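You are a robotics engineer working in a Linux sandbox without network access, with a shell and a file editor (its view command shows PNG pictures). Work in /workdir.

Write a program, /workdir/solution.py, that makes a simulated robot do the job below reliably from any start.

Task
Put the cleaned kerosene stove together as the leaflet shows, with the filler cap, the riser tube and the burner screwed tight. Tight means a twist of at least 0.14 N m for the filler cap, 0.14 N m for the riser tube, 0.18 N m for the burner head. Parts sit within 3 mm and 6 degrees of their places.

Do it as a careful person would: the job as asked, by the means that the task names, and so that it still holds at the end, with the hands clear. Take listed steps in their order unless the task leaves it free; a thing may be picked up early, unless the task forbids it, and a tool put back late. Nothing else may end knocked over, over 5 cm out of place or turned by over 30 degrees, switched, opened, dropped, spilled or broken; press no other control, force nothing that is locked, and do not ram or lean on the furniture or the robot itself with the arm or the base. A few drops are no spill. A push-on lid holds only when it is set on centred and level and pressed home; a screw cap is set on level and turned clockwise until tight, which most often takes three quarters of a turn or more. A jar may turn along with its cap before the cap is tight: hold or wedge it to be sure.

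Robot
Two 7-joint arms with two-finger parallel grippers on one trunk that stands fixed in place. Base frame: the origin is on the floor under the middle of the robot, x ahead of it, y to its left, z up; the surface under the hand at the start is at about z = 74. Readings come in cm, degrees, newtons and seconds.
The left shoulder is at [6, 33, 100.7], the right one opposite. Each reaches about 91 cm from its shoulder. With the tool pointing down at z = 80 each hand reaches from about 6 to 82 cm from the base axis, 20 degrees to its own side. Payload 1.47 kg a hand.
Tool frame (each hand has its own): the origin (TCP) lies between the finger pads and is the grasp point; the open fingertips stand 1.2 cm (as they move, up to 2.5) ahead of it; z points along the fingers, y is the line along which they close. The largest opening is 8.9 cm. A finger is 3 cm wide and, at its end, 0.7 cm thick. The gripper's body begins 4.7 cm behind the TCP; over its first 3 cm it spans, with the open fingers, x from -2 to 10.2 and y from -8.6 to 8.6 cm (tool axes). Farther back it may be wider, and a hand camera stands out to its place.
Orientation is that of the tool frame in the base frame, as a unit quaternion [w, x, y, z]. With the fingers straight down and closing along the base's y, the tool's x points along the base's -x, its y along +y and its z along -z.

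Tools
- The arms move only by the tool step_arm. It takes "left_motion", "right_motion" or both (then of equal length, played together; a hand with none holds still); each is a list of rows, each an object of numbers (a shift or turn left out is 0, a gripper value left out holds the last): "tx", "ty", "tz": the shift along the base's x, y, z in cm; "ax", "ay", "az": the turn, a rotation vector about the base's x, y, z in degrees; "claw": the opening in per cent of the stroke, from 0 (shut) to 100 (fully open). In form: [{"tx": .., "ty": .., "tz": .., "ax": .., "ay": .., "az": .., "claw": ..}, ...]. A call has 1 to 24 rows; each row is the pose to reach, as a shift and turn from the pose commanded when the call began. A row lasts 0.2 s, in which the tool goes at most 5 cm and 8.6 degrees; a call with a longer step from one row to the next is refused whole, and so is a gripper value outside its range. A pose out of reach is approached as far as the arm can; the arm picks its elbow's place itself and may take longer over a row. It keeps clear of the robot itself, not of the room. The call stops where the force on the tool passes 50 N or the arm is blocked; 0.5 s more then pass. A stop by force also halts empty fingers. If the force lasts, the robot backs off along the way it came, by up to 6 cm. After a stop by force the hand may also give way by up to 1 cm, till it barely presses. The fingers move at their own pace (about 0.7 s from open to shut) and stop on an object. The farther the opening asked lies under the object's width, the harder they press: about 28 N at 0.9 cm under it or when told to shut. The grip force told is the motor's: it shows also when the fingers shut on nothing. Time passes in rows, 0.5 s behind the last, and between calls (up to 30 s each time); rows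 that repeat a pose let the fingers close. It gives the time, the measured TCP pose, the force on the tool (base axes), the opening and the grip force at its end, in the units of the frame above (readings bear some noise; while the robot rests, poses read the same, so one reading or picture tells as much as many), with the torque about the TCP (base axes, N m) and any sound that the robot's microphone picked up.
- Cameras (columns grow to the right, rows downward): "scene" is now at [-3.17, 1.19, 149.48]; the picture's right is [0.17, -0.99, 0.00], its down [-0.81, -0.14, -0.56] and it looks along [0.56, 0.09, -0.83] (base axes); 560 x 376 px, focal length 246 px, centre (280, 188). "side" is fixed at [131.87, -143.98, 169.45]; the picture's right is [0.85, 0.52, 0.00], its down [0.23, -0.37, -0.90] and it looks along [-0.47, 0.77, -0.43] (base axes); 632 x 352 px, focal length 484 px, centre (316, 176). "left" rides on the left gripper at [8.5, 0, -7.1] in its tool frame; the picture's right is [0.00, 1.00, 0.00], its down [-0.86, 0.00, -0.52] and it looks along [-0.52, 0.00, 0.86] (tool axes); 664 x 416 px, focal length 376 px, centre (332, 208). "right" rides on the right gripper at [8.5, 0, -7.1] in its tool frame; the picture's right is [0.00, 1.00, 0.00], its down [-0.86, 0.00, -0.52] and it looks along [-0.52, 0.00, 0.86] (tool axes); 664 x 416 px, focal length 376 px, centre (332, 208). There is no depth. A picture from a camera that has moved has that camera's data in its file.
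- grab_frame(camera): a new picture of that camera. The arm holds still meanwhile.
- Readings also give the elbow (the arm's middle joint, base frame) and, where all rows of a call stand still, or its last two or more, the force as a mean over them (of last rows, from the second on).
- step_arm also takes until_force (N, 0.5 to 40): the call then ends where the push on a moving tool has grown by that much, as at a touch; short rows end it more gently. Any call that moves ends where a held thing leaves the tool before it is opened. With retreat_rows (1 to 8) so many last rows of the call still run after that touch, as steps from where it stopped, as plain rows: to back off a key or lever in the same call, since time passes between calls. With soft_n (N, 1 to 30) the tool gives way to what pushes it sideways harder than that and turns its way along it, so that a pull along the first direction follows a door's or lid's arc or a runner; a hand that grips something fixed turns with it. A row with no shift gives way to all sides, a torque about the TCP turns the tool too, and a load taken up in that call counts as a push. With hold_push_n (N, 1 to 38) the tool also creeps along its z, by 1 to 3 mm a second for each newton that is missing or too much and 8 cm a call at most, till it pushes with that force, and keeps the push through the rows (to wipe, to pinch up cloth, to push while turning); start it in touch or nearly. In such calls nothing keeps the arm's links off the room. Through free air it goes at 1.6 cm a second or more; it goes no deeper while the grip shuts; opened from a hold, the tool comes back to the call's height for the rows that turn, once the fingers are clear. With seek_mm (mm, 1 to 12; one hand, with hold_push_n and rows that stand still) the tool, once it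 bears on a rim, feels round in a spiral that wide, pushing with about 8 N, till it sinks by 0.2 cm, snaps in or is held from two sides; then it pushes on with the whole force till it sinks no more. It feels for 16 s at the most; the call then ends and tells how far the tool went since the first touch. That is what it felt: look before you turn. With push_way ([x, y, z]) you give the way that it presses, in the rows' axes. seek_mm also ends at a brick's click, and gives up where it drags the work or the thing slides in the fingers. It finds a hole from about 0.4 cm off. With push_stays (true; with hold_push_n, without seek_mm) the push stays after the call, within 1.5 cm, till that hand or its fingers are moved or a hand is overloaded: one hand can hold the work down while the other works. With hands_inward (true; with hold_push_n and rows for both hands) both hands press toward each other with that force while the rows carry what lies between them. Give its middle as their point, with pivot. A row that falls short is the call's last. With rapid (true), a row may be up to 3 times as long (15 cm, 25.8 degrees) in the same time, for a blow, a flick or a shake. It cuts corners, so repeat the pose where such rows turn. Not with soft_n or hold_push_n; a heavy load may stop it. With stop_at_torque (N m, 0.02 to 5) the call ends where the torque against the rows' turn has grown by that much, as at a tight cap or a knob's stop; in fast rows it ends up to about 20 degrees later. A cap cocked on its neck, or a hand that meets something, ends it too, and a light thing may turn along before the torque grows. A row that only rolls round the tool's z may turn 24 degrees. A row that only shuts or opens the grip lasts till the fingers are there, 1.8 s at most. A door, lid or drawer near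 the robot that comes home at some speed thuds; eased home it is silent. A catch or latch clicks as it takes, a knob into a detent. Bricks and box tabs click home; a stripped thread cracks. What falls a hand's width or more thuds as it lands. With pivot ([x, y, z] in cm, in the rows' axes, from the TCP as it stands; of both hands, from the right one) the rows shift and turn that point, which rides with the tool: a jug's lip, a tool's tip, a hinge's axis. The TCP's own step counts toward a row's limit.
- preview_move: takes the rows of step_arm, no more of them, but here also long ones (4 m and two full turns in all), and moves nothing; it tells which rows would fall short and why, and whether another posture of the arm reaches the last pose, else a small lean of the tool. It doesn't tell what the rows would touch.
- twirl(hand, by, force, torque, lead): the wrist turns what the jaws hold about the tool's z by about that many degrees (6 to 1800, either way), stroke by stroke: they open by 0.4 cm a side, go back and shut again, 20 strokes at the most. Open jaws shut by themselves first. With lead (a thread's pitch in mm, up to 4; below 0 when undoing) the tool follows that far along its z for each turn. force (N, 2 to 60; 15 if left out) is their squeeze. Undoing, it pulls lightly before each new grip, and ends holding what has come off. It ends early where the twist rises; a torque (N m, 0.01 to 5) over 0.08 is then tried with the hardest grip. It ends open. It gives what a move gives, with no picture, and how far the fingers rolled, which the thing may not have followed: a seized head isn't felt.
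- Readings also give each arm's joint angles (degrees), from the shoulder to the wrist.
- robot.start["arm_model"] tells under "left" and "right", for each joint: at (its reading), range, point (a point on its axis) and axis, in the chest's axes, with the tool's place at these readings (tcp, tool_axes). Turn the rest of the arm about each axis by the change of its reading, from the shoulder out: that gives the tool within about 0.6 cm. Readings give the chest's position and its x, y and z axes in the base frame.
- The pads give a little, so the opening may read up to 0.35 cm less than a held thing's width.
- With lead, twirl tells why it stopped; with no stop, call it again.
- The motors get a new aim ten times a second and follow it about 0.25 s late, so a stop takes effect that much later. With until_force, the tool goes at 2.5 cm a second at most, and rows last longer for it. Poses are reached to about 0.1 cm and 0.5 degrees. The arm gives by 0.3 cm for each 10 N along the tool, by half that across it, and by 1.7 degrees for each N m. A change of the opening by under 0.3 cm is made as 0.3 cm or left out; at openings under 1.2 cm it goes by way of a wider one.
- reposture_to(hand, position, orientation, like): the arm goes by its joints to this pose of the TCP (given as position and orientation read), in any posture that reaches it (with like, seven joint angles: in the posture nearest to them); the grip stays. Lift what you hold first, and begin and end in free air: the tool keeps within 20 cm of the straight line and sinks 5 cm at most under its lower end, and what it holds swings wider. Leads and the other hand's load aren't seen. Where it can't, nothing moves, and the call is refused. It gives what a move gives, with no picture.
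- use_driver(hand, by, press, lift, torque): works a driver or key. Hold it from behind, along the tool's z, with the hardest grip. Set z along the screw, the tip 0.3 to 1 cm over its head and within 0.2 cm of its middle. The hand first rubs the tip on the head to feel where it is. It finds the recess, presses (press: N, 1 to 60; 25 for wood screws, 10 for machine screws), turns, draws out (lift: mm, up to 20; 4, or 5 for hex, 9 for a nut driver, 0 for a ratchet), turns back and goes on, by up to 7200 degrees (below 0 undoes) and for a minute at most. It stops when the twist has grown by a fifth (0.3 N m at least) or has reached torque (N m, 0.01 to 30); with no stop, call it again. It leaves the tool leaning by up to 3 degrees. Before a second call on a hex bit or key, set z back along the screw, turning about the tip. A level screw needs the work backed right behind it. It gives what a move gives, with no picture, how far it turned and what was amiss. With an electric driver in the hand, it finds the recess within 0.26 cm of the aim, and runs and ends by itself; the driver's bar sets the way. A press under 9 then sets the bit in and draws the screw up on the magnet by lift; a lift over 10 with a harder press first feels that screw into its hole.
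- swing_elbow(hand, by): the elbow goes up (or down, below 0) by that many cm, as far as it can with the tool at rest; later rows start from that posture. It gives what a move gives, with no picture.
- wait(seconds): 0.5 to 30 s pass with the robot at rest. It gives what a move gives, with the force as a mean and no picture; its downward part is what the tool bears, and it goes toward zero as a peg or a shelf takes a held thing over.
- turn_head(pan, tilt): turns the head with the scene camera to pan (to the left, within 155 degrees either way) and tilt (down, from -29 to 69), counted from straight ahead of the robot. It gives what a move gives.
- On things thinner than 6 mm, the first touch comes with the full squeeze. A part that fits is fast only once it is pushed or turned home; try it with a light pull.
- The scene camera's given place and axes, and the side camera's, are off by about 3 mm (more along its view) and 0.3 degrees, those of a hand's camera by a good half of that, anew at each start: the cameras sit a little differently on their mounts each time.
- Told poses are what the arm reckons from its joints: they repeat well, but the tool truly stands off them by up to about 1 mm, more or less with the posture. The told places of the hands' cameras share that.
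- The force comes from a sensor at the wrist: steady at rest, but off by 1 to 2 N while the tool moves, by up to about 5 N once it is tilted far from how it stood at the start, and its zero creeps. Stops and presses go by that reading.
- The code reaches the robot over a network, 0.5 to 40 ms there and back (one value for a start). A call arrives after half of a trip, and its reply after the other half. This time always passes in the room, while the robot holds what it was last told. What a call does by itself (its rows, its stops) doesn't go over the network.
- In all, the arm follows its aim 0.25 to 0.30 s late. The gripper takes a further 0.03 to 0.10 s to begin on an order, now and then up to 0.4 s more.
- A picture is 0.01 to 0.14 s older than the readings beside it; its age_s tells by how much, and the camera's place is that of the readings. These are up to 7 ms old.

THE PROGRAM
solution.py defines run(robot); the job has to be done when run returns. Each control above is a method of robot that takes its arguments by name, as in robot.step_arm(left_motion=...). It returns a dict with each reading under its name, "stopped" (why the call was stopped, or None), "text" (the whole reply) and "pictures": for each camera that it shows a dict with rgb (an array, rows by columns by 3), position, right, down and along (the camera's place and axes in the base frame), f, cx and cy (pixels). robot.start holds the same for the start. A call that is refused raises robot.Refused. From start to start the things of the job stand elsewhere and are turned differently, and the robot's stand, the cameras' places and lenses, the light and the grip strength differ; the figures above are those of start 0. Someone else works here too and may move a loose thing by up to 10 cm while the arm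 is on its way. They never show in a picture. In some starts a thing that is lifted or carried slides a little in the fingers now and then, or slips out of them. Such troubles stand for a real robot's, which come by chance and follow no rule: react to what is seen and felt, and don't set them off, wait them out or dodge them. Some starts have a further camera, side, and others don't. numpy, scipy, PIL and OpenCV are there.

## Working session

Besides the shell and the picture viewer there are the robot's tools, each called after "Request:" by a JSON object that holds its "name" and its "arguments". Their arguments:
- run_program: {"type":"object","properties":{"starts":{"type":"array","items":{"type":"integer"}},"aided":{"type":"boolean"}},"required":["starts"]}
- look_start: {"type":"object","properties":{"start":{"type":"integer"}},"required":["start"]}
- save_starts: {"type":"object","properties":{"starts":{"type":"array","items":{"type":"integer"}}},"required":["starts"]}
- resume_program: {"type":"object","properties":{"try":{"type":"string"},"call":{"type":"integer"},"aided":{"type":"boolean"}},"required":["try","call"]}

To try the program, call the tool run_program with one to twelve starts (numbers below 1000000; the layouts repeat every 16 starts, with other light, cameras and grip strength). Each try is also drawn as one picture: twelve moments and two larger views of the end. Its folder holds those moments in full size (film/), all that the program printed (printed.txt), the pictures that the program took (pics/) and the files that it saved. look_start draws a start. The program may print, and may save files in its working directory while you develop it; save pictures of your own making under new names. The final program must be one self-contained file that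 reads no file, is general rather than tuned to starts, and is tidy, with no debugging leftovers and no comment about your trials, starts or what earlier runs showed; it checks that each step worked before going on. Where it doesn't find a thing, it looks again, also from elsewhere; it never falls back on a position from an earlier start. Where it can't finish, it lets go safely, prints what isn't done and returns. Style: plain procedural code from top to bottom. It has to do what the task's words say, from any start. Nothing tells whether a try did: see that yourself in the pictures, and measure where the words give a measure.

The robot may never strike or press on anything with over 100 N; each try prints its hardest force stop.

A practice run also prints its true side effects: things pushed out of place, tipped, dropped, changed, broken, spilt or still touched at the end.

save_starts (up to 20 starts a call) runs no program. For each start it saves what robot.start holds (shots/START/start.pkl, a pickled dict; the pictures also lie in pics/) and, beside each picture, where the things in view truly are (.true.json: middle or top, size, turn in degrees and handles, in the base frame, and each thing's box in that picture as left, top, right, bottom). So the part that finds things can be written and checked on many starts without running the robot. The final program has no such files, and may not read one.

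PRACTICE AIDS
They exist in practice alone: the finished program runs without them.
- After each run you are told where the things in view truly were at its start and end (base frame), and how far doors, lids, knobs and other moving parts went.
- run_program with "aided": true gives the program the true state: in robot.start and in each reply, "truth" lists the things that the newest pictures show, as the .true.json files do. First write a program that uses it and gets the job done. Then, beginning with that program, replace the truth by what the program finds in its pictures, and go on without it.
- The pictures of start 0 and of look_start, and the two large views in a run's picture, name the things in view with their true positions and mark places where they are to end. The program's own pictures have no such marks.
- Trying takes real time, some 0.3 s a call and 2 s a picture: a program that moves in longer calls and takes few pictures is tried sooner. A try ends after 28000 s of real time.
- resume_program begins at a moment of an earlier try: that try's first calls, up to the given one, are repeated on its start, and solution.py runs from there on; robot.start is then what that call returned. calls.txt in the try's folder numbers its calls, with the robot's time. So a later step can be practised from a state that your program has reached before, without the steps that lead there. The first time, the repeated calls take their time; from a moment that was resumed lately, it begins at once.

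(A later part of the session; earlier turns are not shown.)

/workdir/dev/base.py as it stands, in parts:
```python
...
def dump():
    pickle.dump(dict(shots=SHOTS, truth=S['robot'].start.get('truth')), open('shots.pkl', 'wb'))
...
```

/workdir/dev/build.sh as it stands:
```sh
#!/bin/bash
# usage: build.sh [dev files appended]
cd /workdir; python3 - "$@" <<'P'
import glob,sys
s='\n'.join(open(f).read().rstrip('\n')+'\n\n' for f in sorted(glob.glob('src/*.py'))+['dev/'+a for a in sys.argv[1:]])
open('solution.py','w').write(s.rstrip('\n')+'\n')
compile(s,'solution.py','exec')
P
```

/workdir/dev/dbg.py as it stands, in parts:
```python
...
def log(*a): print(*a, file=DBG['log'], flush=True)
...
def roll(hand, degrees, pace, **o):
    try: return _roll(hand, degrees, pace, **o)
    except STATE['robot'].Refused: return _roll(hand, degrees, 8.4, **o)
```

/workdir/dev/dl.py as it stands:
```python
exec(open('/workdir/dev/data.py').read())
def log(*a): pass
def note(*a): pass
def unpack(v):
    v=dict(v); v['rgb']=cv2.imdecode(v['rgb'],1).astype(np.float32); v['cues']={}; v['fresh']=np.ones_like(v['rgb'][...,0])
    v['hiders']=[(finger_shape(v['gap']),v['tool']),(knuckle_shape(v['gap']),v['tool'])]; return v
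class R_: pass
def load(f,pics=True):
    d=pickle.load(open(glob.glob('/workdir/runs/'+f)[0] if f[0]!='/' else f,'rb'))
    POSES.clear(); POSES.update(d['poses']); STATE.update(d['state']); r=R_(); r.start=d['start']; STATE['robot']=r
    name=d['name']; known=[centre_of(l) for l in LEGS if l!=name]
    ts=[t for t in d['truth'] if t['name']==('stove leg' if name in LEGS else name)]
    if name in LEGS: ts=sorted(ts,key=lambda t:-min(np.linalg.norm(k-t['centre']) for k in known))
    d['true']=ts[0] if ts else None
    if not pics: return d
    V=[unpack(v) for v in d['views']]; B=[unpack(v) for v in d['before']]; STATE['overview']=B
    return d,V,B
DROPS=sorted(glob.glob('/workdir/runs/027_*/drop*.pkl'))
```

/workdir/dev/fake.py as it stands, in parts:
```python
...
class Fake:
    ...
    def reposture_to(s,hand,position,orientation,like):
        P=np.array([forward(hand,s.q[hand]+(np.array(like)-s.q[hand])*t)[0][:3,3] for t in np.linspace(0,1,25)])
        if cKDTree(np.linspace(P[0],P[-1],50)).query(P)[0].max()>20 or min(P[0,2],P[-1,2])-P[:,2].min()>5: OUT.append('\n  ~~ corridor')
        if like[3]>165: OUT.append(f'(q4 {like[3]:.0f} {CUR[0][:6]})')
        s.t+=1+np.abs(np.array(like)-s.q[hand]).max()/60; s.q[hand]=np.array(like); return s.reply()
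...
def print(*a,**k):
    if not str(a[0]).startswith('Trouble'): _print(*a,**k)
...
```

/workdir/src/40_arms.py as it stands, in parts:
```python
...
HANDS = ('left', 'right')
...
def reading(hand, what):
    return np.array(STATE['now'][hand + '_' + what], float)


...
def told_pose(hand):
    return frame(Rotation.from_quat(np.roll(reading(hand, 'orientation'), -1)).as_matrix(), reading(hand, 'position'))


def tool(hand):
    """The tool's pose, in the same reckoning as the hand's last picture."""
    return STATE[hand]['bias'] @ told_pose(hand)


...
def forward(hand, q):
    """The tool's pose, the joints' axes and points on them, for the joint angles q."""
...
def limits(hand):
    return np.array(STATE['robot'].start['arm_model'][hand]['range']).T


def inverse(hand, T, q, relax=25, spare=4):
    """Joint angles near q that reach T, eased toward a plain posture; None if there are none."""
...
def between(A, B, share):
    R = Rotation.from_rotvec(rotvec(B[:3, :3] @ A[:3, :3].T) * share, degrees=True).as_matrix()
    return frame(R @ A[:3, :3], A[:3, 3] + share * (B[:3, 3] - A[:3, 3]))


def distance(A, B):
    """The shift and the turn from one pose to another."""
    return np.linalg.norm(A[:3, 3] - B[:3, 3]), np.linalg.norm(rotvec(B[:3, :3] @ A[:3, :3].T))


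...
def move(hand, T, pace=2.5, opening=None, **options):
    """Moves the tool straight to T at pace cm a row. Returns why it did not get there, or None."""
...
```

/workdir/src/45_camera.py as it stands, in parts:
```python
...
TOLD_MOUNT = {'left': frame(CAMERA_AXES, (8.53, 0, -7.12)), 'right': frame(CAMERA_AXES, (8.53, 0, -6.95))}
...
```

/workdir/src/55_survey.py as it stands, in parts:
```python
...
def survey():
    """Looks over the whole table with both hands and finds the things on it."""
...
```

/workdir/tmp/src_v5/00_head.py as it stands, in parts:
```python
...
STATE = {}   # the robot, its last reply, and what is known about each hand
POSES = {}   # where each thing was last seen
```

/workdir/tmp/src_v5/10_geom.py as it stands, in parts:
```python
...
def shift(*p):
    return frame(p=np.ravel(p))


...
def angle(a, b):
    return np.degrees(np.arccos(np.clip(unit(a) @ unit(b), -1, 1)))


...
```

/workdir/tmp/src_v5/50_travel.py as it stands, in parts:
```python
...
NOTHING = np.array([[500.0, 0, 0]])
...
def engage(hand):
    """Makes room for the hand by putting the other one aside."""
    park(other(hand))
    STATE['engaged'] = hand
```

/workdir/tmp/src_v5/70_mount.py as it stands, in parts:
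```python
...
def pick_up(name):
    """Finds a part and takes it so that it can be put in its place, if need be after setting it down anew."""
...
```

```bash
cd /workdir && sed -n '/^255 step/,/^275 /p' runs/027_start48/log.txt | grep -v REFUSED | cut -c1-170 | sed 's/ f\[.*g/ g/' | head -48; echo; grep -c REFUSED runs/027_*/log.txt; grep -c " repo " runs/027_*/log.txt
```

```text
255 step r  p[ 32.42 -26.38  78.09] g2.65/26 
took riser tube True 2.65 2.64 [0.03 0.06 0.02]
256 step r  p[ 32.39 -26.39  84.08] g2.65/27 
257 repo r  p[47.33 11.37 91.86] g2.65/27 
258 step r  p[47.3  11.37 88.84] g2.65/26 
259 look right
in hand 0.75 [ 0.02 -0.01  0.03] [ 0.1  -0.66 -0.09]
260 step r  p[47.3  11.38 91.88] g2.65/27 
      from [ 50.  14.   2. 121. -99.  28. -59.] to [ 33.  14.   2. 117.  79.  40.  67.] [49.2 10.  95. ] [ 0.04  0.81 -0.58] every row is in reach
      from [ 50.  14.   2. 121. -99.  28. -59.] to [ 33.  14.   2. 117.  79.  40.  67.] [49.2 10.  95. ] [ 0.04  0.81 -0.58] every row is in reach
261 step r  p[47.24 11.35 94.85] g2.65/27 
      from [ 50.  10.   2. 121. -93.  28. -66.] to [ 63.  30. -22.  83.  12.  70. 167.] [48.2 10.7 94.4] [-0. -0. -1.] every row is in reach
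262 step r  p[ 47.24  11.32 100.82] g2.65/27 
      from [ 49.   5.   3. 120. -81.  28. -79.] to [ 34.   6.   1. 113.  68.  44.  82.] [ 49.2  10.1 104. ] [ 0.04  0.81 -0.58] every row is in reach
      from [ 49.   5.   3. 120. -81.  28. -79.] to [  33.    9.    3.  130.  -46.  -18. -146.] [48.2 10.7 98.9] [ 0.5   0.64 -0.58] every row is in reach
      from [ 49.   5.   3. 120. -81.  28. -79.] to [ 61.  28. -21.  77.  10.  76. 168.] [48.2 10.7 98.9] [-0. -0. -1.] every row is in reach
      from [ 49.   5.   3. 120. -81.  28. -79.] to [  33.    9.    3.  130.  -46.  -18. -146.] [48.2 10.7 98.9] [ 0.5   0.64 -0.58] every row is in reach
TROUBLE the right hand did not get through
      from [ 49.   5.   3. 120. -81.  28. -79.] to [ 44.  13.   0. 121. 109.  19.  56.] [48.5 10.2 92. ] [ 0.32  0.75 -0.58] every row is in reach
263 step r  p[ 47.24  11.3  103.8 ] g2.65/27 
      from [ 49.   2.   3. 119. -74.  29. -86.] to [ 44.  13.   0. 121. 109.  19.  56.] [48.5 10.2 92. ] [ 0.32  0.75 -0.58] every row is in reach
264 step r  p[ 47.25  11.29 106.84] g2.65/27 
      from [ 48.   0.   4. 118. -68.  31. -93.] to [ 45.  10.   1. 121. 102.  18.  65.] [48.5 10.2 95. ] [ 0.32  0.75 -0.58] every row is in reach
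265 step r  p[ 47.22  11.32 112.86] g2.65/26 
      from [  49.   -3.    5.  113.  -58.   35. -105.] to [ 45.   6.   1. 122.  90.  18.  77.] [48.5 10.2 99. ] [ 0.32  0.75 -0.58] every row is in reach
266 step r  p[ 47.18  11.3  115.86] g2.65/26 
      from [  49.   -4.    5.  110.  -54.   37. -110.] to [ 45.  -3.  -1. 119.  59.  22. 109.] [ 48.5  10.2 110. ] [ 0.32  0.75 -0.58] every row is in reach
267 step r  p[ 47.14  11.28 118.91] g2.65/26 
      from [  49.   -4.    5.  107.  -50.   40. -114.] to [ 44.  13.   0. 121. 109.  19.  56.] [48.5 10.2 92. ] [ 0.32  0.75 -0.58] every row is in reach
268 repo r  p[ 47.83  10.77 115.95] g2.65/26 
      from [  54.   -7.   -8.  120.  -18.   14. -161.] to [ 45.  10.   1. 121. 102.  18.  65.] [48.5 10.2 95. ] [ 0.32  0.75 -0.58] every row is in reach
TROUBLE the right hand did not get through
      from [  54.   -7.   -8.  120.  -18.   14. -161.] to [ 32.  19.  23. 134.  29. -30. 156.] [47.8 10.7 92. ] [ 0.6   0.55 -0.58] every row is in reach
269 step r  p[ 47.83  10.81 118.99] g2.65/26 
      from [  54.   -8.   -8.  116.  -15.   18. -164.] to [ 32.  19.  23. 134.  29. -30. 156.] [47.8 10.7 92. ] [ 0.6   0.55 -0.58] every row is in reach
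270 step r  p[ 47.81  10.75 122.  ] g2.65/26 
      from [  55.   -8.   -8.  111.  -13.   23. -166.] to [ 37.  14.  18. 134.  32. -25. 155.] [47.8 10.7 95. ] [ 0.6   0.55 -0.58] every row is in reach
271 step r  p[ 47.75  10.75 127.95] g2.65/27 
      from [  56.   -8.   -8.  101.  -10.   33. -168.] to [ 51.   8.   4. 132.  40. -17. 149.] [47.8 10.7 99. ] [ 0.6   0.55 -0.58] every row is in reach
272 repo r  p[ 47.86  10.69 125.02] g2.65/27 
273 step r  p[47.81 10.69 88.91] g2.65/27 
274 look right
in hand 0.74 [-0. -0.  0.] [ 0.1   0.2  -0.14]
275 step r  p[47.81 10.68 91.95] g2.65/27 

runs/027_start48/log.txt:22
runs/027_start49/log.txt:11
runs/027_start50/log.txt:0
runs/027_start52/log.txt:0
runs/027_start53/log.txt:0
runs/027_start55/log.txt:24
runs/027_start56/log.txt:0
runs/027_start61/log.txt:9
runs/027_start48/log.txt:225
runs/027_start49/log.txt:248
runs/027_start50/log.txt:229
runs/027_start52/log.txt:464
runs/027_start53/log.txt:185
runs/027_start55/log.txt:307
runs/027_start56/log.txt:189
runs/027_start61/log.txt:210
```

```bash
cd /workdir && cat dev/selfcol.py | head -50; cat dev/exp1.py | head -60; grep -v "^ *$" runs/026_start47/log.txt | cut -c1-200 | head -5; grep -h -A1 REFUSED runs/027_*/log.txt | grep from | sed 's/  */ /g' | cut -c1-150 | awk '{k=$0} !s[k]++' | grep -c "every row"
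```

```text
REC = []
_jump = jump
def jump(hand, T, q):
    q0 = reading(hand, 'joint angles')
    ok = _jump(hand, T, q)
    text = ''
    if not ok:
        s = tool(hand)
        try:
            text = STATE['robot'].preview_move(**{hand + '_motion': [row(T[:3, 3] - s[:3, 3], rotvec(T[:3, :3] @ s[:3, :3].T))]})['text']
        except STATE['robot'].Refused as e: text = 'R ' + str(e)
        log('NO', hand, T[:3, 3], T[:3, 2], q, text)
    REC.append((hand, q0, q, T, reading(other(hand), 'joint angles'), ok, reading(hand, 'joint angles'), text))
    return ok
def run(robot):
    STATE.update(robot=robot, now=robot.start, clutter=NOTHING, surveys=0, mounted=[], taken=set(), tried=Counter(), engaged='right')
    for hand in HANDS:
        STATE[hand] = {'bias': np.eye(4), 'mount': TOLD_MOUNT[hand], 'sent': told_pose(hand), 'load': None, 'holds tank': False}
    for hand in HANDS:
        move(hand, shift(0, 0, max(0, 108 - tool(hand)[2, 3])) @ tool(hand))
    survey()
    rng = np.random.default_rng(int(abs(tool('left')[0, 3] * 1e4 + POSES['tank'][0, 3] * 1e3)))
    for hand in HANDS:
        engage(hand); tree = surroundings(hand); n = 0; sg = 1 if hand == 'left' else -1
        while n < 90:
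            p = [rng.uniform(20, 60), sg * rng.uniform(-30, 35), rng.uniform(79, 100)]
            T = frame(rot(Z, rng.uniform(0, 360)) @ rot(Y, rng.uniform(15, 80)) @ rot(Z, rng.uniform(0, 360)) @ rot(X, 180), p)
            if room_at(hand, T, 5, tree) < 2.5 or ease(hand, T, [5], tree) is None: continue
            n += 1
            way = next(clear_ways(hand, T, gap(hand), cKDTree(obstacles(hand))), None)
            if way is None: continue
            if distance(tool(hand), way[0][0])[0] > 0.3: move(hand, way[0][0])
            if all(jump(hand, P, q) for P, q in way[1:]) and distance(tool(hand), T)[0] > 0.3:
                why = move(hand, T)
                if why: log('SHORT', why, T[:3, 3], T[:3, 2], reading(hand, 'joint angles'), STATE['now']['text'][:0])
            pickle.dump(REC, open('rec.pkl', 'wb'))
    print(len(REC), sum(not r[5] for r in REC))
def run(robot):
    STATE.update(robot=robot, now=robot.start, clutter=NOTHING, surveys=0, mounted=[], taken=set(), tried=Counter(), engaged='right')
    for hand in HANDS:
        STATE[hand] = {'bias': np.eye(4), 'mount': TOLD_MOUNT[hand], 'sent': told_pose(hand), 'load': None, 'holds tank': False, 'missed': []}
    for hand in HANDS:
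        move(hand, shift(0, 0, max(0, 108 - tool(hand)[2, 3])) @ tool(hand))
    park('left')
    h = 'right'
    def to(q, up=8):
        T = shift(0, 0, up) @ forward(h, np.array(q, float))[0]; q = inverse(h, T, q, 0, 0)
        ok = jump(h, T, q); log('  ->', ok, reading(h, 'joint angles').round(), 'asked', q.round()); return ok
    home = [30, -10, 0, 120, 0, 70, 0]
    for seq in ([[39, 11, -1, 127, -98, 11, -70], [55, 17, -3, 117, -60, 43, -71]],
                [[42, 11, 2, 127, 86, 9, 84], [55, 17, -3, 117, -60, 43, -71]],
                [[66, 29, 22, 148, 55, -71, 169], [58, 31, 23, 138, 50, -64, 161], [79, 16, -2, 128, -92, 56, -40]],
                [[58, 31, 23, 138, 50, -64, 161]], [[79, 16, -2, 128, -92, 56, -40]], [[55, 17, -3, 117, -60, 43, -71]]):
        log('SEQ'); to(home, 0)
        for q in seq: to(q)
1 step l  p[ 38.     9.3  110.19] f[ 0.1 -0.1  0. ] m[0.01 0.01 0.01] g8.88/0 
2 step r  p[ 38.3  -25.99 111.4 ] f[ 0.  -0.1  0. ] m[0.01 0.   0.  ] g8.88/0 
3 repo l  p[ 23.95  52.   111.98] f[0.2 0.3 0. ] m[-0.04  0.03  0.  ] g8.88/0 
SEQ
4 repo r  p[ 42.86 -11.72 101.32] f[0.2 0.1 0. ] m[-0.02  0.04  0.  ] g8.88/0 
37
```

```bash
cd /workdir && cat > tmp/t3.py <<'E'
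exec(open('/workdir/dev/dl.py').read())
d=load('027_start48/drop0*.pkl',False)
print(limits('right'))
for a,b in (([50,14,2,121,-99,28,-59],[33,14,2,117,79,40,67]),([49,-4,5,107,-50,40,-114],[44,13,0,121,109,19,56]),([56,-8,-8,101,-10,33,-168],[51,8,4,132,40,-17,149]),([50,10,2,121,-93,28,-66],[63,30,-22,83,12,70,167])):
    a,b=np.array(a,float),np.array(b,float); print()
    for s in np.linspace(0,1,5):
        T,_,j=forward('right',a+s*(b-a)); print(T[:3,3],T[:3,2],'wrist',j[5],'elbow',j[3])
E
python3 tmp/t3.py
```

```text
[[-175. -116. -175.   -3. -175.  -95. -175.]
 [ 175.  118.  175.  181.  175.  178.  175.]]

[46.95 11.61 91.71] [ 0.78  0.25 -0.58] wrist [ 31.88  -0.06 109.13] elbow [ 13.7  -23.55 127.87]
[48.54  6.36 89.61] [ 0.58  0.02 -0.81] wrist [ 34.47  -1.84 109.65] elbow [ 14.38 -24.15 127.87]
[47.16  4.33 87.91] [ 0.23  0.09 -0.97] wrist [ 36.93  -3.82 110.18] elbow [ 15.02 -24.79 127.87]
[46.21  6.34 89.13] [-0.02  0.44 -0.9 ] wrist [ 39.25  -6.   110.71] elbow [ 15.6  -25.48 127.87]
[49.36  9.39 94.29] [ 0.04  0.81 -0.59] wrist [ 41.4   -8.37 111.25] elbow [ 16.13 -26.21 127.87]

[ 47.45  11.12 118.54] [ 0.79  0.24 -0.57] wrist [ 28.39  -1.89 130.14] elbow [  7.75 -30.3  130.31]
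[ 44.73  13.43 109.17] [ 0.43  0.38 -0.82] wrist [ 31.01  -1.57 125.1 ] elbow [  9.37 -28.8  129.99]
[ 44.11  14.96 103.71] [ 0.18  0.58 -0.79] wrist [ 33.18  -1.85 119.97] elbow [ 11.03 -27.38 129.51]
[46.4  13.92 98.8 ] [ 0.17  0.74 -0.66] wrist [ 34.86  -2.68 114.86] elbow [ 12.72 -26.07 128.87]
[48.95  9.61 92.13] [ 0.33  0.74 -0.58] wrist [ 36.03  -4.01 109.86] elbow [ 14.44 -24.87 128.08]

[ 47.54  10.63 128.04] [ 0.6   0.55 -0.58] wrist [ 30.43  -6.83 136.35] elbow [  7.22 -32.52 130.45]
[ 46.64  14.93 121.02] [ 0.51  0.64 -0.58] wrist [ 30.88  -3.87 129.07] elbow [  8.22 -30.67 130.31]
[ 46.64  16.38 113.81] [ 0.49  0.67 -0.56] wrist [ 30.51  -2.19 121.66] elbow [  9.28 -28.89 130.01]
[ 47.25  14.9  106.2 ] [ 0.52  0.64 -0.56] wrist [ 29.34  -1.78 114.45] elbow [ 10.4  -27.19 129.58]
[47.75 10.37 98.42] [ 0.6   0.54 -0.59] wrist [ 27.44  -2.56 107.75] elbow [ 11.56 -25.57 129.  ]

[47.09 11.68 95.56] [ 0.79  0.25 -0.56] wrist [ 31.44  -0.59 112.03] elbow [ 12.47 -25.02 128.66]
[52.94  8.32 96.41] [ 0.76 -0.01 -0.65] wrist [ 34.99   1.16 113.53] elbow [ 13.87 -23.09 127.66]
[54.43  5.59 95.28] [ 0.57 -0.18 -0.8 ] wrist [ 38.09   2.77 115.07] elbow [ 14.99 -21.09 126.48]
[52.17  6.2  93.77] [ 0.29 -0.17 -0.94] wrist [ 40.53   4.41 116.75] elbow [ 15.81 -19.08 125.13]
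[47.6  10.99 93.82] [-0.02 -0.   -1.  ] wrist [ 42.1    6.24 118.6 ] elbow [ 16.33 -17.08 123.65]
```

```bash
cd /workdir && cat > dev/exp2.py <<'E'
def run(robot):
    STATE.update(robot=robot, now=robot.start, clutter=NOTHING, surveys=0, mounted=[], taken=set(), fallen={}, lost=set(), tried=Counter(), engaged='right')
    for hand in HANDS:
        STATE[hand] = {'bias': np.eye(4), 'mount': TOLD_MOUNT[hand], 'sent': told_pose(hand), 'load': None, 'holds tank': False, 'missed': []}
    for hand in HANDS:
        move(hand, shift(0, 0, max(0, 108 - tool(hand)[2, 3])) @ tool(hand))
    survey()
    h = 'right'; engage(h); out = []
    def at(q, up, yaw):
        q = np.array(q, float) - [yaw, 0, 0, 0, 0, 0, 0]; T = shift(0, 0, up) @ forward(h, q)[0]; return T, inverse(h, T, q, 0, 0)
    def raw(T, q):
        a = dict(hand=h, position=T[:3, 3].tolist(), orientation=np.roll(Rotation.from_matrix(T[:3, :3]).as_quat(), 1).tolist())
        if q is not None: a['like'] = q.tolist()
        try: STATE['now'] = robot.reposture_to(**a); STATE[h]['sent'] = told_pose(h); return 'ok'
        except robot.Refused as e: return 'NO'
    def series(label):
        A = [49, 5, 3, 120, -81, 28, -79]
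        for B in ([61, 28, -21, 77, 10, 76, 168], [33, 9, 3, 130, -46, -18, -146], [34, 6, 1, 113, 68, 44, 82]):
            for up, yaw in ((0, 0), (0, 45), (15, 0)):
                home = raw(*at([30, -20, 0, 110, 0, 70, 0], 0, 0))
                s = raw(*at(A, up + 10, yaw)); move(h, at(A, up, yaw)[0]); q0 = reading(h, 'joint angles').round()
                r = raw(*at(B, up, yaw)); log('EXP', label, B, up, yaw, home, s, q0, r, reading(h, 'joint angles').round(), tool(h)[:3, 3])
                move(h, shift(0, 0, 8) @ tool(h))
    series('empty')
    pick_up('riser tube'); move(h, shift(0, 0, 20) @ tool(h))
    series('load')
E
dev/build.sh dbg.py exp2.py
```

```text
(no output)
```

Request:
{"name": "run_program", "arguments": {"starts": [48]}}

```text
start 48: the program ran to its end; ended at 320 s after 128 calls; force stops 0; side effects: ks riser is still touched; picture: runs/028_start48/film.png
truly, at the start (base frame, cm): stove tank middle [49.3, 11.9, 79.4], turned 89.0 degrees; spirit cup middle [32.8, -14.8, 75.4], turned -91.0 degrees; flame ring middle [41.4, -7.4, 75.7], turned -91.0 degrees; flame cap middle [40.3, -15.9, 75.9], turned -91.0 degrees; pump plunger middle [60.0, 46.7, 77.6], turned -107.0 degrees; stove leg middle [35.8, 32.6, 84.3], turned -85.0 degrees; stove leg middle [41.3, 33.0, 84.3], turned -85.0 degrees; stove leg middle [46.8, 33.5, 84.3], turned -85.0 degrees; pan ring middle [53.3, -15.1, 76.1], turned -91.0 degrees; filler cap middle [38.5, -20.6, 75.6], turned -174.0 degrees; riser tube middle [32.1, -26.6, 76.1], turned 3.0 degrees; burner head middle [32.9, -6.3, 77.2], turned -91.0 degrees; leg rack middle [44.1, 35.3, 75.9], turned -85.0 degrees; burner parts board middle [45.8, -15.0, 74.8], turned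 -91.0 degrees; yellow school t-shirt middle [77.9, 27.0, 77.5], its own corners (two of the hem, then the upper outer ends) [[69.8, 27.5, 74.2], [77.4, 29.3, 74.1], [79.5, 17.2, 74.1], [71.8, 34.3, 74.3]], the middle of its top edge [87.1, 21.7, 74.2], 17% lying open
truly, at the end (base frame, cm): stove tank middle [49.3, 11.9, 79.4], turned 89.0 degrees; spirit cup middle [32.8, -14.8, 75.4], turned -91.0 degrees; flame ring middle [41.4, -7.4, 75.7], turned -91.0 degrees; flame cap middle [40.3, -15.9, 75.9], turned -91.0 degrees; pump plunger middle [60.0, 46.7, 77.6], turned -107.0 degrees; stove leg middle [35.8, 32.6, 84.3], turned -85.0 degrees; stove leg middle [41.3, 33.0, 84.3], turned -85.0 degrees; stove leg middle [46.8, 33.5, 84.3], turned -85.0 degrees; pan ring middle [53.3, -15.1, 76.1], turned -91.0 degrees; filler cap middle [38.5, -20.6, 75.6], turned -174.0 degrees; riser tube middle [48.9, 12.4, 123.6], turned -162.0 degrees; burner head middle [32.9, -6.3, 77.2], turned -91.0 degrees
```

```bash
cd /workdir && grep EXP runs/028*/log.txt | sed 's/  */ /g' | cut -c1-190
```

```text
EXP empty [61, 28, -21, 77, 10, 76, 168] 0 0 ok ok [ 40. 5. 12. 120. -82. 29. -79.] ok [ 60. 28. -20. 77. 9. 76. 168.] [48.53 10.62 99.26]
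EXP empty [61, 28, -21, 77, 10, 76, 168] 0 45 ok ok [ 6. 5. 0. 120. -81. 28. -79.] ok [ 15. 28. -20. 77. 10. 76. 168.] [ 66.92 -32.22 99.34]
EXP empty [61, 28, -21, 77, 10, 76, 168] 15 0 ok ok [ 43. -3. 11. 110. -53. 37. -110.] NO [ 43. -3. 11. 110. -53. 37. -110.] [ 47.16 11.8 115.92]
EXP empty [33, 9, 3, 130, -46, -18, -146] 0 0 ok ok [ 40. 5. 13. 120. -81. 29. -79.] ok [ 35. 9. 1. 130. -46. -18. -145.] [48.16 10.76 98.92]
EXP empty [33, 9, 3, 130, -46, -18, -146] 0 45 ok ok [ 4. 5. 3. 120. -82. 28. -78.] ok [ -12. 9. 3. 130. -47. -18. -145.] [ 66.77 -31.6 98.98]
EXP empty [33, 9, 3, 130, -46, -18, -146] 15 0 ok ok [ 43. -3. 11. 110. -53. 37. -110.] ok [ 65. 11. -31. 85. -147. -34. -34.] [ 48.09 10.75 113.85]
EXP empty [34, 6, 1, 113, 68, 44, 82] 0 0 ok ok [ 40. 5. 12. 120. -82. 28. -79.] ok [ 26. 6. 9. 113. 67. 43. 82.] [ 48.96 10.25 104.47]
EXP empty [34, 6, 1, 113, 68, 44, 82] 0 45 ok ok [ 10. 5. -4. 120. -81. 27. -79.] ok [ -3. 6. -8. 113. 69. 45. 82.] [ 66.99 -32.81 104.53]
EXP empty [34, 6, 1, 113, 68, 44, 82] 15 0 ok ok [ 42. -4. 12. 110. -53. 36. -110.] ok [ 29. 2. 4. 97. 53. 56. 104.] [ 49.01 10.3 119.48]
EXP load [61, 28, -21, 77, 10, 76, 168] 0 0 ok ok [ 46. 5. 7. 120. -81. 28. -79.] NO [ 46. 5. 7. 120. -81. 28. -79.] [ 47.07 11.84 100.93]
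EXP load [61, 28, -21, 77, 10, 76, 168] 0 45 ok ok [ 10. 5. -3. 120. -80. 28. -80.] NO [ 10. 5. -3. 120. -80. 28. -80.] [ 66.81 -30.36 100.95]
EXP load [61, 28, -21, 77, 10, 76, 168] 15 0 ok ok [ 44. -4. 10. 110. -54. 36. -109.] NO [ 44. -4. 10. 110. -54. 36. -109.] [ 47.03 11.81 115.91]
EXP load [33, 9, 3, 130, -46, -18, -146] 0 0 ok ok [ 42. 5. 10. 120. -82. 28. -79.] NO [ 42. 5. 10. 120. -82. 28. -79.] [ 47.12 11.83 100.95]
EXP load [33, 9, 3, 130, -46, -18, -146] 0 45 ok ok [ 9. 5. -3. 120. -80. 27. -80.] NO [ 9. 5. -3. 120. -80. 27. -80.] [ 66.77 -30.39 101.01]
EXP load [33, 9, 3, 130, -46, -18, -146] 15 0 ok ok [ 44. -3. 10. 110. -53. 36. -110.] ok [ 118. -18. -70. 121. -34. 12. -163.] [ 48.02 10.83 113.95]
EXP load [34, 6, 1, 113, 68, 44, 82] 0 0 ok ok [ 42. 5. 10. 120. -82. 28. -78.] NO [ 42. 5. 10. 120. -82. 28. -78.] [ 47.12 11.78 100.98]
EXP load [34, 6, 1, 113, 68, 44, 82] 0 45 ok ok [ 13. 5. -7. 120. -80. 28. -79.] NO [ 13. 5. -7. 120. -80. 28. -79.] [ 66.76 -30.37 100.94]
EXP load [34, 6, 1, 113, 68, 44, 82] 15 0 ok ok [ 44. -4. 10. 110. -53. 36. -110.] NO [ 44. -4. 10. 110. -53. 36. -110.] [ 47.06 11.79 115.91]
```

```bash
cd /workdir && cat > tmp/t3.py <<'E'
exec(open('/workdir/dev/dl.py').read())
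import re
d=load('027_start48/drop0*.pkl',False)
seen=set()
def metric(h,a,b):
    Ts=[forward(h,a+s*(b-a))[0] for s in np.linspace(0,1,21)]; g=[T[2,:3] for T in Ts]
    dev=max(distance(T,between(Ts[0],Ts[-1],s))[1] for T,s in zip(Ts,np.linspace(0,1,21)))
    return 'end %3.0f maxtilt %3.0f detour %3.0f  slerpdev %3.0f zdev %3.0f'%(angle(g[0],g[-1]),max(angle(g[0],x) for x in g),max(angle(g[0],x)+angle(x,g[-1]) for x in g)-angle(g[0],g[-1]),dev,max(angle(T[:3,2],-Z) for T in Ts)-max(angle(T[:3,2],-Z) for T in (Ts[0],Ts[-1])))
for f in sorted(glob.glob('runs/027*/log.txt')):
    hand='right'; L=open(f).read().split('\n')
    for i,l in enumerate(L):
        m=re.match(r'\d+ (step|repo) (.)',l)
        if m: hand={'l':'left','r':'right'}[m[2]]; grip=l.split(' g')[-1][:8]
        m=re.match(r'\s+from \[(.*?)\] to \[(.*?)\] \[(.*?)\] \[.*?\] (.{12})',l)
        if m and 'every' in m[4] and (m[1],m[2]) not in seen:
            seen.add((m[1],m[2])); a,b=(np.array(m[k].split(),float) for k in (1,2))
            print(f[14:16],hand[0],grip,a.astype(int),b.astype(int),metric(hand,a,b))
E
python3 tmp/t3.py | sed 's/  */ /g'
```

```text
48 r 2.65/27 [ 50 14 2 121 -99 28 -59] [ 33 14 2 117 79 40 67] end 1 maxtilt 68 detour 134 slerpdev 178 zdev 0
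48 r 2.65/27 [ 50 10 2 121 -93 28 -66] [ 63 30 -22 83 12 70 167] end 56 maxtilt 87 detour 66 slerpdev 172 zdev 0
48 r 2.65/27 [ 49 5 3 120 -81 28 -79] [ 34 6 1 113 68 44 82] end 1 maxtilt 77 detour 153 slerpdev 177 zdev 0
48 r 2.65/27 [ 49 5 3 120 -81 28 -79] [ 33 9 3 130 -46 -18 -146] end 1 maxtilt 9 detour 17 slerpdev 10 zdev 0
48 r 2.65/27 [ 49 5 3 120 -81 28 -79] [ 61 28 -21 77 10 76 168] end 55 maxtilt 86 detour 67 slerpdev 171 zdev 0
48 r 2.65/27 [ 49 5 3 120 -81 28 -79] [ 44 13 0 121 109 19 56] end 1 maxtilt 83 detour 164 slerpdev 179 zdev 0
48 r 2.65/27 [ 49 2 3 119 -74 29 -86] [ 44 13 0 121 109 19 56] end 2 maxtilt 85 detour 168 slerpdev 178 zdev 0
48 r 2.65/27 [ 48 0 4 118 -68 31 -93] [ 45 10 1 121 102 18 65] end 1 maxtilt 87 detour 173 slerpdev 178 zdev 0
48 r 2.65/26 [ 49 -3 5 113 -58 35 -105] [ 45 6 1 122 90 18 77] end 2 maxtilt 91 detour 179 slerpdev 177 zdev 0
48 r 2.65/26 [ 49 -4 5 110 -54 37 -110] [ 45 -3 -1 119 59 22 109] end 2 maxtilt 96 detour 188 slerpdev 178 zdev 0
48 r 2.65/26 [ 49 -4 5 107 -50 40 -114] [ 44 13 0 121 109 19 56] end 1 maxtilt 92 detour 182 slerpdev 175 zdev 0
48 r 2.65/26 [ 54 -7 -8 120 -18 14 -161] [ 45 10 1 121 102 18 65] end 2 maxtilt 100 detour 201 slerpdev 179 zdev 0
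48 r 2.65/26 [ 54 -7 -8 120 -18 14 -161] [ 32 19 23 134 29 -30 156] end 1 maxtilt 109 detour 217 slerpdev 178 zdev 1
48 r 2.65/26 [ 54 -8 -8 116 -15 18 -164] [ 32 19 23 134 29 -30 156] end 1 maxtilt 110 detour 219 slerpdev 178 zdev 1
48 r 2.65/26 [ 55 -8 -8 111 -13 23 -166] [ 37 14 18 134 32 -25 155] end 1 maxtilt 110 detour 219 slerpdev 179 zdev 1
48 r 2.65/27 [ 56 -8 -8 101 -10 33 -168] [ 51 8 4 132 40 -17 149] end 1 maxtilt 110 detour 219 slerpdev 179 zdev 2
55 l 2.41/24 [ 60 21 -4 125 -107 73 -72] [ 40 23 -11 91 4 67 157] end 87 maxtilt 126 detour 86 slerpdev 180 zdev 0
55 l 2.41/24 [ 60 21 -4 125 -107 73 -72] [ 40 22 -10 87 4 71 158] end 86 maxtilt 127 detour 89 slerpdev 179 zdev 0
55 l 2.41/24 [ 59 13 -3 125 -105 71 -80] [ 39 22 -9 74 3 85 158] end 87 maxtilt 129 detour 91 slerpdev 175 zdev 0
55 l 2.41/25 [ 59 9 -3 125 -104 70 -84] [ -51 -27 69 134 -44 -18 -147] end 21 maxtilt 30 detour 18 slerpdev 20 zdev 0
55 l 2.41/25 [ 59 6 -3 124 -103 70 -88] [ 39 21 -10 80 4 79 158] end 87 maxtilt 127 detour 87 slerpdev 177 zdev 0
55 l 2.41/24 [ 58 3 -3 123 -102 69 -92] [ 37 26 -9 58 4 97 158] end 88 maxtilt 130 detour 91 slerpdev 171 zdev 0
55 l 2.67/28 [ 42 56 6 59 33 62 -96] [ 22 0 -1 133 113 16 56] end 89 maxtilt 90 detour 46 slerpdev 176 zdev 3
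55 l 2.67/28 [ 42 54 6 58 32 65 -94] [ 22 0 -1 133 113 16 56] end 89 maxtilt 90 detour 47 slerpdev 175 zdev 4
55 l 2.67/28 [ 42 53 7 56 32 68 -92] [ 22 0 -1 133 113 16 56] end 90 maxtilt 92 detour 47 slerpdev 175 zdev 5
55 l 2.67/28 [ 42 52 7 49 30 75 -87] [ 24 -5 -2 134 99 14 70] end 89 maxtilt 90 detour 45 slerpdev 174 zdev 4
55 l 2.67/28 [ 40 27 1 81 0 72 -130] [ 26 -10 -4 134 79 13 91] end 55 maxtilt 55 detour 65 slerpdev 174 zdev 0
55 l 2.67/28 [ 40 27 1 81 0 72 -130] [ 24 -5 -2 134 99 14 70] end 55 maxtilt 56 detour 72 slerpdev 173 zdev 1
55 l 2.67/28 [ 31 2 0 126 -5 24 -158] [ 7 14 -6 139 -56 -38 -152] end 29 maxtilt 29 detour 1 slerpdev 9 zdev 0
55 l 2.67/28 [ 31 2 0 126 -5 24 -158] [ 12 11 19 147 29 -35 162] end 28 maxtilt 71 detour 139 slerpdev 179 zdev 0
55 l 2.67/28 [ 31 0 0 123 -5 29 -159] [ 12 11 19 147 29 -35 162] end 28 maxtilt 71 detour 139 slerpdev 180 zdev 0
55 l 2.67/28 [ 31 -2 0 120 -4 34 -159] [ 22 5 11 146 33 -29 160] end 28 maxtilt 71 detour 140 slerpdev 180 zdev 0
61 l 8.89/0 [ 61 2 9 129 -5 51 -62] [ 8 -58 62 173 -56 -24 100] end 58 maxtilt 62 detour 23 slerpdev 24 zdev 3
61 l 8.89/0 [ 61 -1 9 127 -4 56 -62] [ 8 -58 62 173 -56 -24 100] end 58 maxtilt 62 detour 25 slerpdev 25 zdev 4
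61 l 8.89/0 [ 61 -3 10 124 -4 61 -63] [ -6 -81 79 171 -55 -46 118] end 60 maxtilt 76 detour 44 slerpdev 39 zdev 17
61 l 8.89/0 [ 60 -6 10 117 -3 70 -64] [ 8 -58 62 173 -56 -24 100] end 58 maxtilt 64 detour 30 slerpdev 29 zdev 6
61 r 8.89/0 [ 42 -4 37 123 -12 54 -115] [ 74 11 0 99 -12 62 -122] end 1 maxtilt 3 detour 4 slerpdev 2 zdev 0
```

```bash
cd /workdir && python3 - <<'P'
s=open('dev/exp2.py').read()
i=s.index("    def series")
s=s[:i]+'''    pick_up('riser tube'); move(h, shift(0, 0, 20) @ tool(h))
    rng = np.random.default_rng(int(POSES['tank'][0, 3] * 1000)); REC = []
    def go_q(q):
        q0 = reading(h, 'joint angles'); q = np.array(q, float); r = raw(forward(h, q)[0], q); REC.append((q0, q, r, reading(h, 'joint angles'))); return r
    H = [20, -15, 0, 115, 0, 70, 0]
    for A, B in [([20, -10, 0, 120, 0, 20, 0], [20, -10, 0, 120, 0, -20, 0]), (H, [20, -10, 0, 120, 0, -20, 0]), (H, [20, -10, 0, 120, 30, -30, -30])] + [([20, -10, 0, 120, 0, 25, -t], [20, -10, 0, 120, 0, 25, t]) for t in (30, 45, 60, 75, 90, 120)]:
        go_q(H); a = go_q(A); b = go_q(B); log('EXP', A, B, a, b, reading(h, 'joint angles').round())
    for k in range(220):
        q0 = reading(h, 'joint angles')
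        for _ in range(1000):
            q = np.r_[rng.uniform([0, -20, -10, 95], [50, 10, 10, 135]), np.clip(q0[4:] + rng.normal(0, 1, 3) * [50, 30, 70], [-140, -50, -165], [140, 100, 165])]
            T = forward(h, q)[0]; P = np.array([forward(h, q0 + s * (q - q0))[0][:3, 3] for s in np.linspace(0, 1, 12)])
            if P[:, 2].min() > max(97, min(P[0, 2], P[-1, 2]) - 3) and cKDTree(np.linspace(P[0], P[-1], 30)).query(P)[0].max() < 16 and angle(T[:3, 2], -Z) < 85 and T[0, 3] > 33: break
        go_q(q)
        if not k % 20: pickle.dump(REC, open('rec.pkl', 'wb'))
    pickle.dump(REC, open('rec.pkl', 'wb'))
'''
open('dev/exp2.py','w').write(s)
P
dev/build.sh dbg.py exp2.py
```

```text
(no output)
```

Request:
{"name": "run_program", "arguments": {"starts": [48]}}

```text
start 48: the program ran to its end; ended at 519 s after 285 calls; force stops 0; side effects: ks riser is still touched; picture: runs/029_start48/film.png
truly, at the start (base frame, cm): stove tank middle [49.3, 11.9, 79.4], turned 89.0 degrees; spirit cup middle [32.8, -14.8, 75.4], turned -91.0 degrees; flame ring middle [41.4, -7.4, 75.7], turned -91.0 degrees; flame cap middle [40.3, -15.9, 75.9], turned -91.0 degrees; pump plunger middle [60.0, 46.7, 77.6], turned -107.0 degrees; stove leg middle [35.8, 32.6, 84.3], turned -85.0 degrees; stove leg middle [41.3, 33.0, 84.3], turned -85.0 degrees; stove leg middle [46.8, 33.5, 84.3], turned -85.0 degrees; pan ring middle [53.3, -15.1, 76.1], turned -91.0 degrees; filler cap middle [38.5, -20.6, 75.6], turned -174.0 degrees; riser tube middle [32.1, -26.6, 76.1], turned 3.0 degrees; burner head middle [32.9, -6.3, 77.2], turned -91.0 degrees; leg rack middle [44.1, 35.3, 75.9], turned -85.0 degrees; burner parts board middle [45.8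, -15.0, 74.8], turned -91.0 degrees; yellow school t-shirt middle [77.9, 27.0, 77.5], its own corners (two of the hem, then the upper outer ends) [[69.8, 27.5, 74.2], [77.4, 29.3, 74.1], [79.5, 17.2, 74.1], [71.8, 34.3, 74.3]], the middle of its top edge [87.1, 21.7, 74.2], 17% lying open
truly, at the end (base frame, cm): stove tank middle [49.3, 11.9, 79.4], turned 89.0 degrees; spirit cup middle [32.8, -14.8, 75.4], turned -91.0 degrees; flame ring middle [41.4, -7.4, 75.7], turned -91.0 degrees; flame cap middle [40.3, -15.9, 75.9], turned -91.0 degrees; pump plunger middle [60.0, 46.7, 77.6], turned -107.0 degrees; stove leg middle [35.8, 32.6, 84.3], turned -85.0 degrees; stove leg middle [41.3, 33.0, 84.3], turned -85.0 degrees; stove leg middle [46.8, 33.5, 84.3], turned -85.0 degrees; pan ring middle [53.3, -15.1, 76.1], turned -91.0 degrees; filler cap middle [38.5, -20.6, 75.6], turned -174.0 degrees; riser tube middle [45.7, -51.5, 110.2], turned 47.0 degrees; burner head middle [32.9, -6.3, 77.2], turned -91.0 degrees
```

```bash
cd /workdir && grep EXP runs/029*/log.txt | sed 's/  */ /g' | cut -c1-190; cat > tmp/t4.py <<'E'
exec(open('/workdir/dev/dl.py').read())
d=load('027_start48/drop0*.pkl',False)
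R=pickle.load(open(glob.glob('runs/029*/rec.pkl')[0],'rb')); h='right'; out=[]
for a,b,r,c in R:
    S=np.linspace(0,1,21); Ts=[forward(h,a+s*(b-a))[0] for s in S]; g=[T[2,:3] for T in Ts]
    sl=[between(Ts[0],Ts[-1],s)[2,:3] for s in S]
    out.append((r=='ok',np.abs(b-c).max()>20 and r=='ok',a[5]*b[5]<0,angle(g[0],g[-1]),max(angle(g[0],x) for x in g),max(angle(g[0],x)+angle(x,g[-1]) for x in g)-angle(g[0],g[-1]),max(angle(x,y) for x,y in zip(g,sl)),max(min(angle(x,g[0]),angle(x,g[-1])) for x in g), angle(Ts[0][:3,2],-Z),angle(Ts[-1][:3,2],-Z),a[5],b[5]))
o=np.array(out,float); np.save('tmp/o.npy',o); print(len(o),'ok',o[:,0].sum(),'other posture',o[:,1].sum(),'sign',o[:,2].sum(), 'sign ok as asked',(o[:,2]*o[:,0]*(1-o[:,1])).sum())
good=(o[:,0]>0)&(o[:,1]==0)
for k,n in ((3,'end'),(4,'maxtilt'),(5,'detour'),(6,'slerp')):
    print(n,'good pct',np.percentile(o[good,k],[50,90,97,100]).round(),'bad',np.percentile(o[~good,k],[0,3,10,30,50]).round())
print(o[~good][np.argsort(o[~good,5])][:22].round().astype(int))
E
python3 tmp/t4.py
```

```text
EXP [20, -10, 0, 120, 0, 20, 0] [20, -10, 0, 120, 0, -20, 0] ok ok [ 20. -10. -0. 120. 0. -20. -0.]
EXP [20, -15, 0, 115, 0, 70, 0] [20, -10, 0, 120, 0, -20, 0] ok ok [ 51. -11. -23. 119. 24. -21. -26.]
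EXP [20, -15, 0, 115, 0, 70, 0] [20, -10, 0, 120, 30, -30, -30] ok ok [ 41. -10. -18. 119. 36. -32. -39.]
EXP [20, -10, 0, 120, 0, 25, -30] [20, -10, 0, 120, 0, 25, 30] ok ok [ 20. -10. 0. 120. -0. 25. 30.]
EXP [20, -10, 0, 120, 0, 25, -45] [20, -10, 0, 120, 0, 25, 45] ok ok [ 16. -10. 4. 120. 2. 26. 44.]
EXP [20, -10, 0, 120, 0, 25, -60] [20, -10, 0, 120, 0, 25, 60] ok ok [ 18. -10. 2. 120. 1. 25. 60.]
EXP [20, -10, 0, 120, 0, 25, -75] [20, -10, 0, 120, 0, 25, 75] ok ok [ 18. -10. 2. 120. 1. 25. 74.]
EXP [20, -10, 0, 120, 0, 25, -90] [20, -10, 0, 120, 0, 25, 90] ok ok [ 20. -10. 0. 120. 0. 25. 90.]
EXP [20, -10, 0, 120, 0, 25, -120] [20, -10, 0, 120, 0, 25, 120] ok NO [ 23. -10. -3. 120. -1. 25. -119.]
247 ok 199.0 other posture 2.0 sign 36.0 sign ok as asked 15.0
end good pct [ 41.  83.  99. 130.] bad [ 9. 18. 32. 51. 73.]
maxtilt good pct [ 41.  83.  99. 130.] bad [ 9. 18. 32. 51. 73.]
detour good pct [ 0.  6. 13. 30.] bad [0. 0. 0. 1. 3.]
slerp good pct [ 2.  7. 10. 57.] bad [0. 1. 2. 3. 4.]
[[  1   1   1  80  80   0   0  40  10  90  70 -20]
 [  0   0   0  22  22   0   4  11  83  66 -16  -2]
 [  0   0   1  93  93   0   2  46  78  78  12 -28]
 [  0   0   1  55  55   0   4  26  64  58 -28   5]
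 [  0   0   0  50  50   0   2  25  52  77 -30 -12]
 [  0   0   0 101 101   0   4  49  80  72 -15 -50]
 [  0   0   1  63  63   0   3  31  75  76 -15   6]
 [  0   0   0  72  72   0   3  35  67  84 -15 -50]
 [  0   0   1  72  72   0   1  35  83  80 -16   7]
 [  0   0   0  70  70   0   2  35  59  83   0  13]
 [  0   0   0  48  48   0   2  23  75  50 -15 -22]
 [  0   0   0  40  40   0   3  20  35  63 -50  -9]
 [  0   0   1  40  40   0   6  20  67  79 -15   3]
 [  1   1   1  86  86   0   7  41  10  96  70 -30]
 [  0   0   1 108 108   1   3  54  82  79 -10  11]
 [  0   0   1  42  42   1   1  21  59  83  16 -28]
 [  0   0   0  38  38   1   3  19  67  68 -15 -17]
 [  0   0   0  35  35   1   3  17  51  67 -26 -14]
 [  0   0   1   9   9   1   1   5  67  70 -15  26]
 [  0   0   1  74  74   2   5  36  43  74  42 -29]
 [  0   0   0  23  23   2   2  12  82  59 -10 -34]
 [  0   0   1  33  33   2   4  17  56  75   5 -18]]
```

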